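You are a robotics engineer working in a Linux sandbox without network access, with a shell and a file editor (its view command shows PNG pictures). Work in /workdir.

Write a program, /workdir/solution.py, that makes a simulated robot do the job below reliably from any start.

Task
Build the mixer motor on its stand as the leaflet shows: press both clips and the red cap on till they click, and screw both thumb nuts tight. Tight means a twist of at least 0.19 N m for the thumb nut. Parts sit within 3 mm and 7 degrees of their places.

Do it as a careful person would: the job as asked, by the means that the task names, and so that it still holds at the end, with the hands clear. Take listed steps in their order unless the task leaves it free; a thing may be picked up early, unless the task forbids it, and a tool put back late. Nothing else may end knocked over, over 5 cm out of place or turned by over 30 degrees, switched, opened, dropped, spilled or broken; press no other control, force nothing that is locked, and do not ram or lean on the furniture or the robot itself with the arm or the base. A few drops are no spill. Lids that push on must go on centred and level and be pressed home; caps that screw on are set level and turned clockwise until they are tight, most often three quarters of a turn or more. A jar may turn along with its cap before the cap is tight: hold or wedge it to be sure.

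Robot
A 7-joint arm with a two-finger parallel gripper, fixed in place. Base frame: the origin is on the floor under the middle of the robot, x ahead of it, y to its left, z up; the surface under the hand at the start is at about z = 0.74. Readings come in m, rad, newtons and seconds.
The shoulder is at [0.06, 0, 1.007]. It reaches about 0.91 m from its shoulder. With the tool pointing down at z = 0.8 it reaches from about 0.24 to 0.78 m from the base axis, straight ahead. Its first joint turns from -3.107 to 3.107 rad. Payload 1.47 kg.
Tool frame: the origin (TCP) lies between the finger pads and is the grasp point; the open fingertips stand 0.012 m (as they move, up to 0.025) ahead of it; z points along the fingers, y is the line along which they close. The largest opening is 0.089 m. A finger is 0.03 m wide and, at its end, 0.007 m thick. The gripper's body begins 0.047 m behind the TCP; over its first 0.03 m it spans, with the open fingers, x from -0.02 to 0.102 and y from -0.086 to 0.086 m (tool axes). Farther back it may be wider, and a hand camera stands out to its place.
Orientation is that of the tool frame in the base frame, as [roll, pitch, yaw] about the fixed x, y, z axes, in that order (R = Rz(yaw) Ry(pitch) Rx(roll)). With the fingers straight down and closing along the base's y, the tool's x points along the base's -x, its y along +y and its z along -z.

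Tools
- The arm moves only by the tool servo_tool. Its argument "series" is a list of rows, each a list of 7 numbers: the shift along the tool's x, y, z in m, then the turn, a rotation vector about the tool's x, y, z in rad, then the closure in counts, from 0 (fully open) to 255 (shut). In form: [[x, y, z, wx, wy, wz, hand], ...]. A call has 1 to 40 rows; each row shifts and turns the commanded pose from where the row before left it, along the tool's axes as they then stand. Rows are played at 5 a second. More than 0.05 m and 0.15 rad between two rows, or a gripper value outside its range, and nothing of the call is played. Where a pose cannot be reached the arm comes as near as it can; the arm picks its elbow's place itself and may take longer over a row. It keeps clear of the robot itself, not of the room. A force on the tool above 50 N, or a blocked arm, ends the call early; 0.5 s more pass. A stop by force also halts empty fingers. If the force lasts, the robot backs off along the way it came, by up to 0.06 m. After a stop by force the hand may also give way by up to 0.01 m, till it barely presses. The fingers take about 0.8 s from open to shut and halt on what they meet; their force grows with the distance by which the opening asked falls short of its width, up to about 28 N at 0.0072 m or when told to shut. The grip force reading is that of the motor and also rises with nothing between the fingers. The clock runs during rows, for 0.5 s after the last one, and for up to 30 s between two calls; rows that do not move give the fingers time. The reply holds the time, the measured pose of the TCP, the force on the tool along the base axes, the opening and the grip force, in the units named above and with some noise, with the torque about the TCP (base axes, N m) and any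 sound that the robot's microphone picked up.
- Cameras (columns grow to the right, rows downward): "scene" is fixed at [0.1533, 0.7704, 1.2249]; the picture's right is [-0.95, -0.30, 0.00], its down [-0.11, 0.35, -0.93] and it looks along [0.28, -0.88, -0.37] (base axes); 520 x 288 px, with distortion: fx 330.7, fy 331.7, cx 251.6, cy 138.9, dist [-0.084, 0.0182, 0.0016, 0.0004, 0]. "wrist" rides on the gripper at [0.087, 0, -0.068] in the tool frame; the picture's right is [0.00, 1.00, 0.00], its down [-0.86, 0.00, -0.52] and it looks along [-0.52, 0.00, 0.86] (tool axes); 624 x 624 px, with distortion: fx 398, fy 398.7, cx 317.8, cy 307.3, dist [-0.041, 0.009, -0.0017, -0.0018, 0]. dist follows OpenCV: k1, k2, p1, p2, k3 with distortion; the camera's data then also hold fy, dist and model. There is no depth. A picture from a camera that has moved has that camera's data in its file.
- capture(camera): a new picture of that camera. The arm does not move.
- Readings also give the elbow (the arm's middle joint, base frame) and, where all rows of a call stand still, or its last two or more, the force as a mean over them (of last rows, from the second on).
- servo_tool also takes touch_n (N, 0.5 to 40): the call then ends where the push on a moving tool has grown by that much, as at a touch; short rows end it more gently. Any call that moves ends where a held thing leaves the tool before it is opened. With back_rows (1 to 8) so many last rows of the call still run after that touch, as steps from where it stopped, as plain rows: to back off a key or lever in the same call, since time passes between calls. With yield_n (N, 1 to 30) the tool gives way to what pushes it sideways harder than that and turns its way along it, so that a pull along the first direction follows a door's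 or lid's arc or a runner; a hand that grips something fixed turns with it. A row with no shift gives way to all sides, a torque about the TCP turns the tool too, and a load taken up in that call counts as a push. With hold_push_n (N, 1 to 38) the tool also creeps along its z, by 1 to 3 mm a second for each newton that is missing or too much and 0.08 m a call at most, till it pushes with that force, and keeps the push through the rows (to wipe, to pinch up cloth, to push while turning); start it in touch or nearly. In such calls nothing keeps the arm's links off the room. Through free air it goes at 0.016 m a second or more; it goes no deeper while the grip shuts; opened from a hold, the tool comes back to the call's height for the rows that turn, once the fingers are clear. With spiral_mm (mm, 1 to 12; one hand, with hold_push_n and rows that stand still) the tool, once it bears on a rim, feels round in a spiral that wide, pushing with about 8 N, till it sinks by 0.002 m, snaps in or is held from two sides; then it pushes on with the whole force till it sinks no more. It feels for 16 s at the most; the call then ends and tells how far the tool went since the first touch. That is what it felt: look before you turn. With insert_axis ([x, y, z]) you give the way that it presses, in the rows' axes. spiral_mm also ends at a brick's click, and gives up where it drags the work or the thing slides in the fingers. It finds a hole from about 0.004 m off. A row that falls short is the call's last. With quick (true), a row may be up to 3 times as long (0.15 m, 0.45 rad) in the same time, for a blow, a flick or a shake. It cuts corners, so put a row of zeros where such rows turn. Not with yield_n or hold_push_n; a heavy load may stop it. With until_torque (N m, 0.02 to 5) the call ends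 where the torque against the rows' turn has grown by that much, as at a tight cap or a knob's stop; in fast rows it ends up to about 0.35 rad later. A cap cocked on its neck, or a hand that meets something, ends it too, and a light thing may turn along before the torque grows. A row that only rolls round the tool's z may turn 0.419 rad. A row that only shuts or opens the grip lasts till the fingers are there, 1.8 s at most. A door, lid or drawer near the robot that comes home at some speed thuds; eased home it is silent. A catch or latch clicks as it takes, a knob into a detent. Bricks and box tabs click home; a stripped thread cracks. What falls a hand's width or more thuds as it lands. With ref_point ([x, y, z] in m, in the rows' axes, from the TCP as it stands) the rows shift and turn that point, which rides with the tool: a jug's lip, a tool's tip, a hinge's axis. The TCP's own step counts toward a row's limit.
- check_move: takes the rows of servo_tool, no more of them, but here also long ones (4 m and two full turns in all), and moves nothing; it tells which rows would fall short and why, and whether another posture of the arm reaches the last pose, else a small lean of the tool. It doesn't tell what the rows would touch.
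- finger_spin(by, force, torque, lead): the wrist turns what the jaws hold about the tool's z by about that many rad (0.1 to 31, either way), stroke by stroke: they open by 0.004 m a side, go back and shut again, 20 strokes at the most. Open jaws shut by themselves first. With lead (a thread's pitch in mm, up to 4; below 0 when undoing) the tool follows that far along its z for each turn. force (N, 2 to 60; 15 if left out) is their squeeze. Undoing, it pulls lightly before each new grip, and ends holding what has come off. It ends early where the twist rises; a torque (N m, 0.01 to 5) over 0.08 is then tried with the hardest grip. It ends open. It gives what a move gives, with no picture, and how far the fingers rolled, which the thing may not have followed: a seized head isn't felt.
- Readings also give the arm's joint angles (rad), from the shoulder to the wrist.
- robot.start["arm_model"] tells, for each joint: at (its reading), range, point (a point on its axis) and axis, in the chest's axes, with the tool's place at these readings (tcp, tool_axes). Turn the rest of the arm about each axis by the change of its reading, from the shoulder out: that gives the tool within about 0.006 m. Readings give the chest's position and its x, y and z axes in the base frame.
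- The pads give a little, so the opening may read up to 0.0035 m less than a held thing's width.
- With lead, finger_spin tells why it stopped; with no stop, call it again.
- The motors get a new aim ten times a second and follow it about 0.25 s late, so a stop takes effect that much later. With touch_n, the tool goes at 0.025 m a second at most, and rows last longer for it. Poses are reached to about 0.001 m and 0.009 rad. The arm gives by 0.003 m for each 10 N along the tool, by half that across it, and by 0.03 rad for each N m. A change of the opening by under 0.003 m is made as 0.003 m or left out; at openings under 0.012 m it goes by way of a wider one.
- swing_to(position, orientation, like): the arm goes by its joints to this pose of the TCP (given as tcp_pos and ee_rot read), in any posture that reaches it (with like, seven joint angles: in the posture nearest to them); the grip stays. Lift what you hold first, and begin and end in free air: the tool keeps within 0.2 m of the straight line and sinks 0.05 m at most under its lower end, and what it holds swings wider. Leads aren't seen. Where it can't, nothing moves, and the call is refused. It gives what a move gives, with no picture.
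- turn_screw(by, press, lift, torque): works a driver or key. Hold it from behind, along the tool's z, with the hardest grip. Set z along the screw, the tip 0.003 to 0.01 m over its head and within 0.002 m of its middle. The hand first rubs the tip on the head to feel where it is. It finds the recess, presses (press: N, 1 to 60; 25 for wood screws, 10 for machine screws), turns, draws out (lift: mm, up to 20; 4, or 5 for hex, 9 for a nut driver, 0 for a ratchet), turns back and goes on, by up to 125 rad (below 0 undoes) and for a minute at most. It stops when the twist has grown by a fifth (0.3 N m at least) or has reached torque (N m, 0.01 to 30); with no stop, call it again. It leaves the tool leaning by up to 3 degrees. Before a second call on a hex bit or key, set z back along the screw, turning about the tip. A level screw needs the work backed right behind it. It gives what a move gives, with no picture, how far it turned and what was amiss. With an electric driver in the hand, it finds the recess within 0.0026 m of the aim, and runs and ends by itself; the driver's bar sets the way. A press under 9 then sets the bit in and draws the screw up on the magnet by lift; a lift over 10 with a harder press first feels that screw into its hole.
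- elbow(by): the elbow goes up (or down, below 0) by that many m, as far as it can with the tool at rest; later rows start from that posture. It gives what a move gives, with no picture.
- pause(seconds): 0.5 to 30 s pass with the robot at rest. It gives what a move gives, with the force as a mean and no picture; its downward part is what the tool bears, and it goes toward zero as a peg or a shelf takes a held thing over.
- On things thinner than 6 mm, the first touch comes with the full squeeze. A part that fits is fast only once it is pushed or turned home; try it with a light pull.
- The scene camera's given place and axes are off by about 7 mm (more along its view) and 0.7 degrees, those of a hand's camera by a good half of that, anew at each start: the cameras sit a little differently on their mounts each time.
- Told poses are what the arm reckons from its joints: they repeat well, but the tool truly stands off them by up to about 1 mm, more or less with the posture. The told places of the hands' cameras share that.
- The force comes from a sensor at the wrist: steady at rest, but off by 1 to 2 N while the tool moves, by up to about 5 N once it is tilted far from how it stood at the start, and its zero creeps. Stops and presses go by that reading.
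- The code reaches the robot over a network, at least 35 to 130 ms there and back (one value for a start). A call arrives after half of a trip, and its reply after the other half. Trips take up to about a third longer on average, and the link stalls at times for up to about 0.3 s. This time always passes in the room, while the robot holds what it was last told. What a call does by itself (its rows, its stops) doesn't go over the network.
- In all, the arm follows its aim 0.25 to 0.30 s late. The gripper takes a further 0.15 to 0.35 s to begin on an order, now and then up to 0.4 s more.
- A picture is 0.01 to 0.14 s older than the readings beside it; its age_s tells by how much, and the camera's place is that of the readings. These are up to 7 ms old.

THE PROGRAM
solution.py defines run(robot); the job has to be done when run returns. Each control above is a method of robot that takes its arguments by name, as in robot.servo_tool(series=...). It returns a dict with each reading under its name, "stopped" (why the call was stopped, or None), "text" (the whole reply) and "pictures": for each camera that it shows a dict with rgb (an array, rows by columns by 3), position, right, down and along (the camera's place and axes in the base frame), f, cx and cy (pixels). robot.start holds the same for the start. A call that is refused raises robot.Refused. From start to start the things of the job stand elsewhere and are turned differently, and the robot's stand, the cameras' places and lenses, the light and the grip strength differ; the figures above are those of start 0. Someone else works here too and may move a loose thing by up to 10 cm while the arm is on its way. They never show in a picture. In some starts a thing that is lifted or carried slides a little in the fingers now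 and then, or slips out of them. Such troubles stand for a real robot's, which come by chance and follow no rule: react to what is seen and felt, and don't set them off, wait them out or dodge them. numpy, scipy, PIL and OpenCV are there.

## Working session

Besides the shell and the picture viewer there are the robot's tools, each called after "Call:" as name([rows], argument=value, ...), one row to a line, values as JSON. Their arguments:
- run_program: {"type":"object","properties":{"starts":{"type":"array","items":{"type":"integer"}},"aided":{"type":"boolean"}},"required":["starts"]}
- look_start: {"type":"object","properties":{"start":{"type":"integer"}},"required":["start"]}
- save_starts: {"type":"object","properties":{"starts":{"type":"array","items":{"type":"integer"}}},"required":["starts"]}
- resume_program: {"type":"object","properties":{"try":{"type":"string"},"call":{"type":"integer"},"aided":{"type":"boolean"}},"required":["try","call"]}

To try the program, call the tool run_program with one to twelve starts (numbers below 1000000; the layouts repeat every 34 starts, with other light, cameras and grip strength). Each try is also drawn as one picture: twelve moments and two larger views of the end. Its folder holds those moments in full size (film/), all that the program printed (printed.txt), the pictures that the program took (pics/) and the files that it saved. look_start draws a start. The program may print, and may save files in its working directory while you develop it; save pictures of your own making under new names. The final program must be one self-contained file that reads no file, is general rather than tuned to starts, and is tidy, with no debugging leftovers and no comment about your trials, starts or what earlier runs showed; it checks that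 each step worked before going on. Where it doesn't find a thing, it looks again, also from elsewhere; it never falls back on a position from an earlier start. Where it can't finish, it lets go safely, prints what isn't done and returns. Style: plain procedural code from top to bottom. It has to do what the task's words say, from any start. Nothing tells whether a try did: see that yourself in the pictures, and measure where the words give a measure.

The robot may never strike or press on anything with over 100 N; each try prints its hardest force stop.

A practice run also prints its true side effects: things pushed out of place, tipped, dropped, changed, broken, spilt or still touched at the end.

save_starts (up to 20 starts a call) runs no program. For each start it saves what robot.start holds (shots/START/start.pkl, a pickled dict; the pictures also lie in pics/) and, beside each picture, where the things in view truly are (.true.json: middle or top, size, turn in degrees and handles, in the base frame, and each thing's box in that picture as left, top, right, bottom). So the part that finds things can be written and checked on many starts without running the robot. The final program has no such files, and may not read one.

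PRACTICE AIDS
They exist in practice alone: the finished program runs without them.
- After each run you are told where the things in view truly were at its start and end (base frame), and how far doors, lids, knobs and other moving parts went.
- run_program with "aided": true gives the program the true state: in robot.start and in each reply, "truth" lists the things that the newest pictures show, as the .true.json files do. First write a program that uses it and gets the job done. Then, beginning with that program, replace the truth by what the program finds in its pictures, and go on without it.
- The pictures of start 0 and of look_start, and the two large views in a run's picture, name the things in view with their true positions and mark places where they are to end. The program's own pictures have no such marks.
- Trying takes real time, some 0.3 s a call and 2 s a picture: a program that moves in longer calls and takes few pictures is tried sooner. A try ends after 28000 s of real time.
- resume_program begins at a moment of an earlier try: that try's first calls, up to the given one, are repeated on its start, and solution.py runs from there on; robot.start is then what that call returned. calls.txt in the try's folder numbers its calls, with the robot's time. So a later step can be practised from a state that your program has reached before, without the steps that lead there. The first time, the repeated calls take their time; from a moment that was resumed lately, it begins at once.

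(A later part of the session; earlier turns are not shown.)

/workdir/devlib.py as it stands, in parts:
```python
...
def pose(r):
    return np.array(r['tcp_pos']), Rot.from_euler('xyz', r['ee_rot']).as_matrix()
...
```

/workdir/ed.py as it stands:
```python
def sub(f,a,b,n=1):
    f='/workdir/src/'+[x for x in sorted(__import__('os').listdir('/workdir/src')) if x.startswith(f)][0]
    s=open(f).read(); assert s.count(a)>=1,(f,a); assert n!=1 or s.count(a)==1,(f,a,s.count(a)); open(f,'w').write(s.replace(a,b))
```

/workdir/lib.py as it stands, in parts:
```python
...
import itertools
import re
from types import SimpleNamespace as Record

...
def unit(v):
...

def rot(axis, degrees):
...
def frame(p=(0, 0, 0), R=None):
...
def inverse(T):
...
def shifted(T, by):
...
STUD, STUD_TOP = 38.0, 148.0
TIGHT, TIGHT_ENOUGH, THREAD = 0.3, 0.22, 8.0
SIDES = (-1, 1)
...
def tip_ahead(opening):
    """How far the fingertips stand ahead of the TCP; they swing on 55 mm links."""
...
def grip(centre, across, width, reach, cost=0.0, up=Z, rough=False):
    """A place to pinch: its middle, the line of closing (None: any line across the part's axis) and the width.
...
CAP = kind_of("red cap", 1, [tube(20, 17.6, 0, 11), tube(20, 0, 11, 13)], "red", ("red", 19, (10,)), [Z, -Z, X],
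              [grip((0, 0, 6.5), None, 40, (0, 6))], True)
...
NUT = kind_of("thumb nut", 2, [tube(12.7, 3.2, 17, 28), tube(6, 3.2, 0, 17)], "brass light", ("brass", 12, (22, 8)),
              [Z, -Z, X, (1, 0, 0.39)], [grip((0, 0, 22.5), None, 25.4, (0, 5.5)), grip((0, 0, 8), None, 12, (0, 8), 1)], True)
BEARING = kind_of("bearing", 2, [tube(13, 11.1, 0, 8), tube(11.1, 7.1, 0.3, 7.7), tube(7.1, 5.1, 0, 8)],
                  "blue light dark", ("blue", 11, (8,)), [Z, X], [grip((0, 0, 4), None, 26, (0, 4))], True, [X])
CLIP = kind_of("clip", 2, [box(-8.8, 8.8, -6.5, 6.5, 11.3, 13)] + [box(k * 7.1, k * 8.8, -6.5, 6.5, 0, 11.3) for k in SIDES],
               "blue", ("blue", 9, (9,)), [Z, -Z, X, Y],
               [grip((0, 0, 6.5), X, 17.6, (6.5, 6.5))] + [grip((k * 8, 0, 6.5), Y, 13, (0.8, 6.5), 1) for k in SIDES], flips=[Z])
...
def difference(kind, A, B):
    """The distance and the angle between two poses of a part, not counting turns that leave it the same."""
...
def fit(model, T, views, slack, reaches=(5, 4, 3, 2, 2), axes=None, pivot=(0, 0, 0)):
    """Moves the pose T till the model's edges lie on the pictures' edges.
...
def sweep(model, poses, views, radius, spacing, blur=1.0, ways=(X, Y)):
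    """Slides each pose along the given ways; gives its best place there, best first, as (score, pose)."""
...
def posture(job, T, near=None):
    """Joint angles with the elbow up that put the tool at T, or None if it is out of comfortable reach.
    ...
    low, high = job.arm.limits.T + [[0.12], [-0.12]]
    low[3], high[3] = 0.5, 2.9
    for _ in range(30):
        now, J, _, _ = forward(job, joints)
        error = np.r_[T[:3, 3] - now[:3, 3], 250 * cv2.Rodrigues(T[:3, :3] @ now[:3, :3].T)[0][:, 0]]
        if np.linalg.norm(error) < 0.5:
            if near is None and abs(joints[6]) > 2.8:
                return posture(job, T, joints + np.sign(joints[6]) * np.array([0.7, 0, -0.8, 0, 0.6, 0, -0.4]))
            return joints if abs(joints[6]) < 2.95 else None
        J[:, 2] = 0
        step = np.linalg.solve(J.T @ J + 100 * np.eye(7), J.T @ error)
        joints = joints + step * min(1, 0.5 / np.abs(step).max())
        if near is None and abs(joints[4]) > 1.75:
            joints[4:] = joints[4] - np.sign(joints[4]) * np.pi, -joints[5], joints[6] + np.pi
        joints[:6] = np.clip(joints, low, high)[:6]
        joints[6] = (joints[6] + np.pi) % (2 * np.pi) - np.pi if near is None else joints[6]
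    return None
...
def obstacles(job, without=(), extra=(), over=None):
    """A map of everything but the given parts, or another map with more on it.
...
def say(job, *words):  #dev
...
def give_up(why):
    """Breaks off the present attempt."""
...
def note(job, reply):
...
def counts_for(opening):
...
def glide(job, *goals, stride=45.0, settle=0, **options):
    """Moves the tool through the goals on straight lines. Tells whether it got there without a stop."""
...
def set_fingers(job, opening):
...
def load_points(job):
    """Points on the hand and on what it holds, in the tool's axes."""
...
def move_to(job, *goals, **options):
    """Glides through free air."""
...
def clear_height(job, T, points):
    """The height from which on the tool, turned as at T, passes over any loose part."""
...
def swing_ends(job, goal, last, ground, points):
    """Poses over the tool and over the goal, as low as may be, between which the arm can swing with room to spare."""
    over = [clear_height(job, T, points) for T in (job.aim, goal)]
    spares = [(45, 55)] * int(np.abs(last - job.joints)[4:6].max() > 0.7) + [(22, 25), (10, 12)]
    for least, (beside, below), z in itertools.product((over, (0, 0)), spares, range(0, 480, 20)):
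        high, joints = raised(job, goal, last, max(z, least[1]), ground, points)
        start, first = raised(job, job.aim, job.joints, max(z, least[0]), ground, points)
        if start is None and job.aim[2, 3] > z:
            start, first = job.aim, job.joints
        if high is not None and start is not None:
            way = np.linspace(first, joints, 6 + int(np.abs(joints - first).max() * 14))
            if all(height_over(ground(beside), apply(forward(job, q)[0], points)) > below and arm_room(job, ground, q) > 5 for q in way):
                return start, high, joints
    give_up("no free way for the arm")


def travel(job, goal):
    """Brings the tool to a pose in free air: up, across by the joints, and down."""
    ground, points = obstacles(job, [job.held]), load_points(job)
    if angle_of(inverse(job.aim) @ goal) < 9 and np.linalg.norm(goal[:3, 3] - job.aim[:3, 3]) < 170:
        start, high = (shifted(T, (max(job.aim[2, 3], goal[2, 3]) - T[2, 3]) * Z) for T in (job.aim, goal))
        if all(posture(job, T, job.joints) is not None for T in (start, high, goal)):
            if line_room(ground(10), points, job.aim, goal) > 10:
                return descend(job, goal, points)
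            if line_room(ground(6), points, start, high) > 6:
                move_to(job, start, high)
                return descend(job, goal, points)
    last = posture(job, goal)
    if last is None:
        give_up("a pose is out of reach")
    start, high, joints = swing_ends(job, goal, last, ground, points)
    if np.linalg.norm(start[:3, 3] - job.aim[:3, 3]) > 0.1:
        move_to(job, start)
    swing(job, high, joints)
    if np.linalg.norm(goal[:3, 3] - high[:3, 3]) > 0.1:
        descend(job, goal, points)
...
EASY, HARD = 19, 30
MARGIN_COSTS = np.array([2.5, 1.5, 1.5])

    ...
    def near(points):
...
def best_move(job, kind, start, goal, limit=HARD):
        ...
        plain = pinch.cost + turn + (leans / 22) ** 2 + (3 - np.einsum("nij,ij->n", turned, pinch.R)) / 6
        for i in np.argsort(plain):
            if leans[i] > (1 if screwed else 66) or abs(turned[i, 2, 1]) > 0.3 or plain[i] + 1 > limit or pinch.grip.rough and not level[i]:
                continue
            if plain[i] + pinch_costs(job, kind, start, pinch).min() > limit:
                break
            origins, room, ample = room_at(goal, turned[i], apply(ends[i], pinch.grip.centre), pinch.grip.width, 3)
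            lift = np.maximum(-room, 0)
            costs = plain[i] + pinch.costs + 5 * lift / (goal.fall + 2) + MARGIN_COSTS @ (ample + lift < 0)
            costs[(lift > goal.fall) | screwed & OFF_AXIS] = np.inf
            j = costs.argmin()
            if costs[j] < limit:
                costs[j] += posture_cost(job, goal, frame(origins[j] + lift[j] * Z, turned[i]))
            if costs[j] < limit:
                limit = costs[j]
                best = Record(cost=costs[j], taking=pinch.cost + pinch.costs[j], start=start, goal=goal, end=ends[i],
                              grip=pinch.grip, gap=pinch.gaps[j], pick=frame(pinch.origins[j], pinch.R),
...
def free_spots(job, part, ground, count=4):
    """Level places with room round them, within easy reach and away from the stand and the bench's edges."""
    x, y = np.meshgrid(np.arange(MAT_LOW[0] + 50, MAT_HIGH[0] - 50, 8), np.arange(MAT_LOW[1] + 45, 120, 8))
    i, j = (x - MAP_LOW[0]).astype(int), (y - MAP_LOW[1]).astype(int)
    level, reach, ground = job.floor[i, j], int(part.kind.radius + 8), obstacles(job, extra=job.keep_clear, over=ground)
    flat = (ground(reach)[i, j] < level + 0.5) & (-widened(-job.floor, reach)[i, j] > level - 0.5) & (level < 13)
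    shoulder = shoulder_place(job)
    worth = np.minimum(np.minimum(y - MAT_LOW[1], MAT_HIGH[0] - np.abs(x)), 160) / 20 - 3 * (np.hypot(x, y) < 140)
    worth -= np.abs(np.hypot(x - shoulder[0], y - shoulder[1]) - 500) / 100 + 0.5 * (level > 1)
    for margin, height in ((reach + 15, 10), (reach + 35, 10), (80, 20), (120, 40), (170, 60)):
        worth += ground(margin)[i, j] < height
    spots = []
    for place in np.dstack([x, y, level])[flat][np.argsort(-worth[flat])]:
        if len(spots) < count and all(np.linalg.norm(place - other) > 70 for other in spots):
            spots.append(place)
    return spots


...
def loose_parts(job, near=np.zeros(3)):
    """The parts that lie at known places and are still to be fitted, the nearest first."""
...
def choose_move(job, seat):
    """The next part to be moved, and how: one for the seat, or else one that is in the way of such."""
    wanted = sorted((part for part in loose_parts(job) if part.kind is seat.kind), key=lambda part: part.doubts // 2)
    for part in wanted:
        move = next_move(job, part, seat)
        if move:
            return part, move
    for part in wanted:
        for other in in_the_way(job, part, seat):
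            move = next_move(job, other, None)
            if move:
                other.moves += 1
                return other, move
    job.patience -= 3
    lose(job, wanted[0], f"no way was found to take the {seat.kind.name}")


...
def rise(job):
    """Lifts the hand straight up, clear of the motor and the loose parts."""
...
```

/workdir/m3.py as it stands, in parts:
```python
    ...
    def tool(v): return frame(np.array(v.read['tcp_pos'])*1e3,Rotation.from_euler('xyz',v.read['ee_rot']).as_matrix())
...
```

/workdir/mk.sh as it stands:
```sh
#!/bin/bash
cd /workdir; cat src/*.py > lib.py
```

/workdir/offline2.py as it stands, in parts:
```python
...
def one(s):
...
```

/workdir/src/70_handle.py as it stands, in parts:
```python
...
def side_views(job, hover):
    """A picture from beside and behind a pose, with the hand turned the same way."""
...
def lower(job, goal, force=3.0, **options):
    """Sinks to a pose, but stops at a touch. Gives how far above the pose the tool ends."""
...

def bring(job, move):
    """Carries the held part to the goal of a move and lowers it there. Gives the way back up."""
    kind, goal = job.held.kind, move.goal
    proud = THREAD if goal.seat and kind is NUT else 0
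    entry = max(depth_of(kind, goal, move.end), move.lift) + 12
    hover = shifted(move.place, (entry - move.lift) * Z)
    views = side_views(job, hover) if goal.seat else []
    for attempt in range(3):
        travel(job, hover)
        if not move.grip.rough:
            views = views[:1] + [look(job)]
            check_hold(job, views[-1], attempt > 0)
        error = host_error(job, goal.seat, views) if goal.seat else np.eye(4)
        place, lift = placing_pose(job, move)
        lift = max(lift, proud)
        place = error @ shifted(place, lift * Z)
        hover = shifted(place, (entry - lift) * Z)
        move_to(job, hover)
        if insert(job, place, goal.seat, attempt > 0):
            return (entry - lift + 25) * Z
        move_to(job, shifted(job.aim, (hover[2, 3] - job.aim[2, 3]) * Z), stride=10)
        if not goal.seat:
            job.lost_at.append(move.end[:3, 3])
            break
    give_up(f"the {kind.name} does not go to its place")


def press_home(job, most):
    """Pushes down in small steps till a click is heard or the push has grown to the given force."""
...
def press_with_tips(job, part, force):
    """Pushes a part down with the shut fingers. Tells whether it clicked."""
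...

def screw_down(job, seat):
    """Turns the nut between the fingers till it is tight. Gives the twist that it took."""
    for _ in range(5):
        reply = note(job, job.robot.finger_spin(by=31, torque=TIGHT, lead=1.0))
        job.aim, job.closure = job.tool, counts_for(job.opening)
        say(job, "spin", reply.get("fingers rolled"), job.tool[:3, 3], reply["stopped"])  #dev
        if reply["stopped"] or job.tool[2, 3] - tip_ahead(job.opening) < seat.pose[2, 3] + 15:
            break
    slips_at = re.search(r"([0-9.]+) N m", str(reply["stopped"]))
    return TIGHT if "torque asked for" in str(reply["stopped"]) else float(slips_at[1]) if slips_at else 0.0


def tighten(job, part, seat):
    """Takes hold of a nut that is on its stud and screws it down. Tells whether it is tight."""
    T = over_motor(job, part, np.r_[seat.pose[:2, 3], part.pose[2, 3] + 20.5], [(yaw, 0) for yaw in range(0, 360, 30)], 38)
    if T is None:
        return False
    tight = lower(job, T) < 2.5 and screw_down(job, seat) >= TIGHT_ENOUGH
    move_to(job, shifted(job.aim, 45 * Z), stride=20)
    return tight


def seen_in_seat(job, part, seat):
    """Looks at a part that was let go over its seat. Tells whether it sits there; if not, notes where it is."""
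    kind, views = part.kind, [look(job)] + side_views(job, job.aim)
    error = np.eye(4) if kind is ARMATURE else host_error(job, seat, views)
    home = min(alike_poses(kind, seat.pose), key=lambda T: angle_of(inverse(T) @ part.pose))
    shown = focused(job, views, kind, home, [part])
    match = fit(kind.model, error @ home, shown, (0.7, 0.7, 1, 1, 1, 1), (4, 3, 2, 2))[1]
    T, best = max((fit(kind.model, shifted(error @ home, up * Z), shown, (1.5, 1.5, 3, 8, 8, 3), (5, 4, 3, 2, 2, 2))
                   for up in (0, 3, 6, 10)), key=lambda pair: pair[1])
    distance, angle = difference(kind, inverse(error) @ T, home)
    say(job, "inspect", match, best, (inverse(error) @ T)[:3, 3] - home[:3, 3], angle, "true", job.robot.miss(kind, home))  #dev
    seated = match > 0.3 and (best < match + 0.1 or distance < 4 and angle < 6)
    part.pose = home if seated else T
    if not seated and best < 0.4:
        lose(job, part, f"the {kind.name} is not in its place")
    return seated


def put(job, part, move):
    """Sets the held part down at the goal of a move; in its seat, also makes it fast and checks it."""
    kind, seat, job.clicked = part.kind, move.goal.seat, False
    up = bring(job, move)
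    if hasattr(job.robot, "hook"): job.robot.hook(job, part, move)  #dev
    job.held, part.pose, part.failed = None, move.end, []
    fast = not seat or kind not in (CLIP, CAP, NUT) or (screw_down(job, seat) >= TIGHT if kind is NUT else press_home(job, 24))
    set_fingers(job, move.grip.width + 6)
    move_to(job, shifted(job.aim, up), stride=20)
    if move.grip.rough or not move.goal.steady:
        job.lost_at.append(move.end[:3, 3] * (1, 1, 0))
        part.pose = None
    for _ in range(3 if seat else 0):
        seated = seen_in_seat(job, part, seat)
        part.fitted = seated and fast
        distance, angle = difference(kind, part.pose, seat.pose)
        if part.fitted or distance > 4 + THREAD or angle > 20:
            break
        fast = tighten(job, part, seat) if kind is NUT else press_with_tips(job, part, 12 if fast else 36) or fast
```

```bash
cd /workdir && python - <<'EOF'
from ed import sub
sub('20','TIGHT, TIGHT_ENOUGH, THREAD = 0.3, 0.22, 8.0','THREAD = 8.0\nTWISTS = (0.25, 0.215)  # N m: that to which a nut is tightened, and the least that will do if the fingers slip first')
sub('10','import re\n','')
s=open('src/70_handle.py').read()
a=s.index('def screw_down'); b=s.index('def tighten')
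s=s[:a]+'''def twists_to(job, torque):
    """Turns the nut on slowly with the hardest grip. Tells whether the twist rose to the given torque."""
    if job.joints[6] > 1.5:
        glide(job, job.aim @ frame(R=rot(Z, -75)))
    set_fingers(job, 0)
    rows = [[0.0] * 5 + [0.045, job.closure]] * 25
    reached = job.opening > 20 and "torque" in str(note(job, job.robot.servo_tool(series=rows, until_torque=torque))["stopped"])
    say(job, "twist", torque, reached, job.opening, job.joints, job.reply["stopped"])  #dev
    job.aim = job.tool
    set_fingers(job, 38)
    return reached


def screw_down(job, seat):
    """Spins the nut between the fingers till it bears, then tightens it. Tells whether it is tight."""
    for _ in range(6):
        reply = note(job, job.robot.finger_spin(by=31, torque=0.15, lead=1.0))
        job.aim, job.closure = job.tool, counts_for(job.opening)
        say(job, "spin", reply.get("fingers rolled"), job.tool[:3, 3], reply["stopped"])  #dev
        if (reply["stopped"] or reply["fingers rolled"] < 12) and any(twists_to(job, torque) for torque in TWISTS):
            return True
        if job.tool[2, 3] - tip_ahead(job.opening) < seat.pose[2, 3] + 15 or "nothing" in str(reply["stopped"]):
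            break
    return False


'''+s[b:]
s=s.replace('tight = lower(job, T) < 2.5 and screw_down(job, seat) >= TIGHT_ENOUGH','tight = lower(job, T) < 2.5 and screw_down(job, seat)')
a=s.index('    T, best = max((fit(kind.model, shifted(error @ home, up * Z)'); b=s.index('    distance, angle = difference(kind, inverse(error) @ T, home)')
s=s[:a]+'''    tilts = [np.eye(3)] + [rot(rot(Z, a) @ X, 16) for a in range(0, 360, 45)]
    starts = [error @ home @ frame(kind.middle + up * Z, R) @ frame(-kind.middle) for R in tilts for up in (0, 3, 6, 10)]
    T, best = max((fit(kind.model, S, shown, (1.5, 1.5, 2, 6, 6, 4), (4, 3, 2, 2, 2), pivot=kind.middle)
                   for _, S in sweep(kind.model, starts, shown, 4, 0.7)[:5]), key=lambda pair: pair[1])
'''+s[b:]
s=s.replace('seated = match > 0.3 and (best < match + 0.1 or distance < 4 and angle < 6)','seated = max(match, best) > 0.34 and (best < match + 0.14 or distance < 4 and angle < 6)')
a=s.index('def put(')
s=s[:a]+'''def make_sure(job, part, seat, fast):
    """Checks a part that was let go over its seat, and helps it home if it is nearly there."""
    kind = part.kind
    for helps_left in range(1 if kind is CLIP else 2, -1, -1):
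        part.fitted = seen_in_seat(job, part, seat) and fast
        distance, angle = difference(kind, part.pose, seat.pose)
        if part.fitted or not helps_left or distance > 4 + THREAD or angle > (9 if kind is CLIP else 20):
            return
        fast = tighten(job, part, seat) if kind is NUT else press_with_tips(job, part, 12 if fast else 32) or fast


def put(job, part, move):
    """Sets the held part down at the goal of a move; in its seat, also makes it fast and checks it."""
    kind, seat, job.clicked = part.kind, move.goal.seat, False
    up = bring(job, move)
    if hasattr(job.robot, "hook"): job.robot.hook(job, part, move)  #dev
    job.held, part.pose, part.failed = None, move.end, []
    fast = not seat or kind not in (CLIP, CAP, NUT) or (screw_down(job, seat) if kind is NUT else press_home(job, 24))
    set_fingers(job, move.grip.width + 6)
    move_to(job, shifted(job.aim, up), stride=20)
    if seat:
        make_sure(job, part, seat, fast)
    elif move.grip.rough or not move.goal.steady:
        job.lost_at.append(move.end[:3, 3] * (1, 1, 0))
        part.pose = None
'''
s=s.replace('''def bring(job, move):''','''def carry_near(job, hover):
    """Carries the held part low over the mat to a place beside the motor, if the direct way over it would be a high one."""
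    ground, points = obstacles(job, [job.held]), load_points(job)
    here, ways = job.aim[:3, 3] * (1, 1, 0), []
    spots = [np.array([k * x, y, 0.0]) for k in SIDES for x, y in ((0, -105), (95, -70), (115, -20), (150, -55), (195, -45))]
    for spot in [hover[:3, 3]] + [spot for spot in spots if (here - spot) @ unit(here) > 30 and here[0] * spot[0] >= 0]:
        T = frame(spot if spot[2] else spot + clear_height(job, hover, points) * Z, hover[:3, :3])
        joints = posture(job, T)
        way = joints is not None and swing_ends(job, T, joints, ground, points)
        if way:
            ways.append((way[0][2, 3] + 0.25 * np.linalg.norm(spot[:2]), way[1]))
    low = min(ways, key=lambda way: way[0], default=(0, hover))[1]
    say(job, "carry", here, [(round(w[0]), w[1][:3, 3].round().tolist()) for w in ways[:1]], low[:3, 3])  #dev
    if np.linalg.norm(low[:2, 3] - hover[:2, 3]) > 60:
        travel(job, low)


def bring(job, move):''')
s=s.replace('''    views = side_views(job, hover) if goal.seat else []
''','''    views = []
    if goal.seat:
        carry_near(job, hover)
        views = side_views(job, hover)
''')
open('src/70_handle.py','w').write(s)
sub('40','''                return start, high, joints
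    give_up("no free way for the arm")
''','''                return start, high, joints
''')
sub('40','''between which the arm can swing with room to spare."""''','''between which the arm can swing with room to spare, or None."""''')
sub('40','''    start, high, joints = swing_ends(job, goal, last, ground, points)
''','''    start, high, joints = swing_ends(job, goal, last, ground, points) or give_up("no free way for the arm")
''')
sub('40','''            return joints if abs(joints[6]) < 2.95 else None''','''            return joints if abs(joints[6]) < max(2.95, 0 if near is None else abs(near[6]) + 0.03) else None''')
sub('60','5 * lift / (goal.fall + 2) +','lift * (5 / (goal.fall + 2) + BOUNCE_COST * (kind is BEARING)) +')
sub('60','MARGIN_COSTS = np','BOUNCE_COST = 0.38\nMARGIN_COSTS = np')
sub('60','''    wanted = sorted((part for part in loose_parts(job) if part.kind is seat.kind), key=lambda part: part.doubts // 2)
''','''    wanted = sorted((part for part in loose_parts(job) if part.kind is seat.kind), key=lambda part: part.doubts // 2)
    wanted = [part for part in wanted if difference(part.kind, part.pose, seat.pose)[0] < 16] or wanted
''')
sub('60','''    worth -= np.abs(np.hypot(x - shoulder[0], y - shoulder[1]) - 500) / 100 + 0.5 * (level > 1)
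''','''    worth -= np.abs(np.hypot(x - shoulder[0], y - shoulder[1]) - 500) / 100 + 0.5 * (level > 1) + 1.5 * (x * part.pose[0, 3] < 0)
''')
sub('80','''        part.pose = None
    rise(job)
''','''        part.pose = None
    rise(job)
    if abs(job.joints[2]) > 1:
        note(job, job.robot.elbow(by=0.2))
''')
EOF
./mk.sh; grep -n "re\.\|TIGHT" src/*.py | grep -v "are\.\|here\.\|ure\.\|core\.\|where\.\|pare\." | head; cat offline2.py
```

```text
src/60_plan.py:59:    key = (R * 200).round().astype(int).tobytes(), centre.round().astype(int).tobytes(), width, gap
"""whole planning with perfect perception, incl. pre-clear"""
from offline import *
import lib
def sim(job,V=False):
    out=[]; t0=time.process_time()
    def shift(job,p,m):
        done=m.goal.seat is not None
        if V or not done or m.cost>14: out.append(f'{SH.get(p.kind.name,p.kind.name)}'+('' if done else '>rest')+f'({m.cost:.0f} w{m.grip.width:.0f}{"R" if m.grip.rough else ""} L{lean_of(m.pick):.0f}>{lean_of(m.place):.0f}'+(f' t{tilt_of(p.kind,p.pose):.0f}>{tilt_of(p.kind,m.end):.0f}' if tilt_of(p.kind,p.pose)>5 else '')+')')
        p.pose=m.end; job.aim=m.place; p.fitted=done
    lib.shift_part=shift; job.lost_at=[]; job.keep_clear=[]; job.patience=9; lib.lose=lambda j,p,w: give_up(w)
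    for n,seat in enumerate(SEATS):
        job.keep_clear=[]
        if fitted_count(job)>n: continue
        if n<2:
            for _ in range(12):
                if clear_stand(job,seat): break
            out.append('|')
        for _ in range(6):
            if fitted_count(job)==n and not missing(job,seat.kind):
                try: shift(job,*choose_move(job,seat))
                except RuntimeError as e: break
        if fitted_count(job)==n:
            P=[p for p in job.parts if p.kind is seat.kind and not p.fitted and p.pose is not None]
            if P: p=P[0]; out.append(f'FAIL {p.kind.name} at {middle_of(p.kind,p.pose).round()} t{tilt_of(p.kind,p.pose):.0f}')
            else: p=Record(kind=seat.kind,moves=0,doubts=0,failed=[]); job.parts.append(p)
            p.pose=seat.pose; p.fitted=True
    return ' '.join(out)+f' [{time.process_time()-t0:.0f}s]'
def one(s):
    if s.isdigit(): job=make(int(s))
    else:
        import dev; job=dev.restore(pickle.load(open(s,'rb'))[1]); [setattr(p,'moves',0) for p in job.parts]
    return f'{s}: '+sim(job,V)
if __name__=='__main__':
    from multiprocessing import Pool
    for o in Pool(2).imap(one,[a for a in sys.argv[1:] if a!='-v'] or map(str,range(34))): print(o,flush=True)
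```

```bash
cd /workdir && ls && wc -l src/*.py
```

```text
__pycache__
cal_test.py
data.py
dev.py
devlib.py
ed.py
exp_main.py
export.py
lg.py
lib.py
lying.py
m1.py
m2.py
m3.py
m4.py
measure.py
mk.sh
offline.py
offline2.py
pics
pr.sh
recal.py
runs
see.py
shots
sm.py
solution.py
src
start0
t1.py
t10.py
t11.py
t12.py
t13.py
t14.py
t15.py
t16.py
t17.py
t18.py
t19.py
t2.py
t20.py
t21.py
t22.py
t23.py
t24.py
t25.py
t26.py
t27.py
t28.py
t29.py
t3.py
t30.py
t31.py
t32.py
t33.py
t34.py
t35.py
t36.py
t37.py
t38.py
t39.py
t4.py
t40.py
t41.py
t42.py
t43.py
t44.py
t45.py
t46.py
t47.py
t48.py
t49.py
t5.py
t50.py
t51.py
t52.py
t53.py
t54.py
t55.py
t56.py
t6.py
t7.py
t8.py
t9.py
tmp
tools.py
why.py
   185 src/10_geometry.py
   164 src/20_models.py
   185 src/30_vision.py
   298 src/40_arm.py
   258 src/45_find.py
   203 src/50_look.py
   303 src/60_plan.py
   370 src/70_handle.py
   107 src/80_main.py
  2073 total
```

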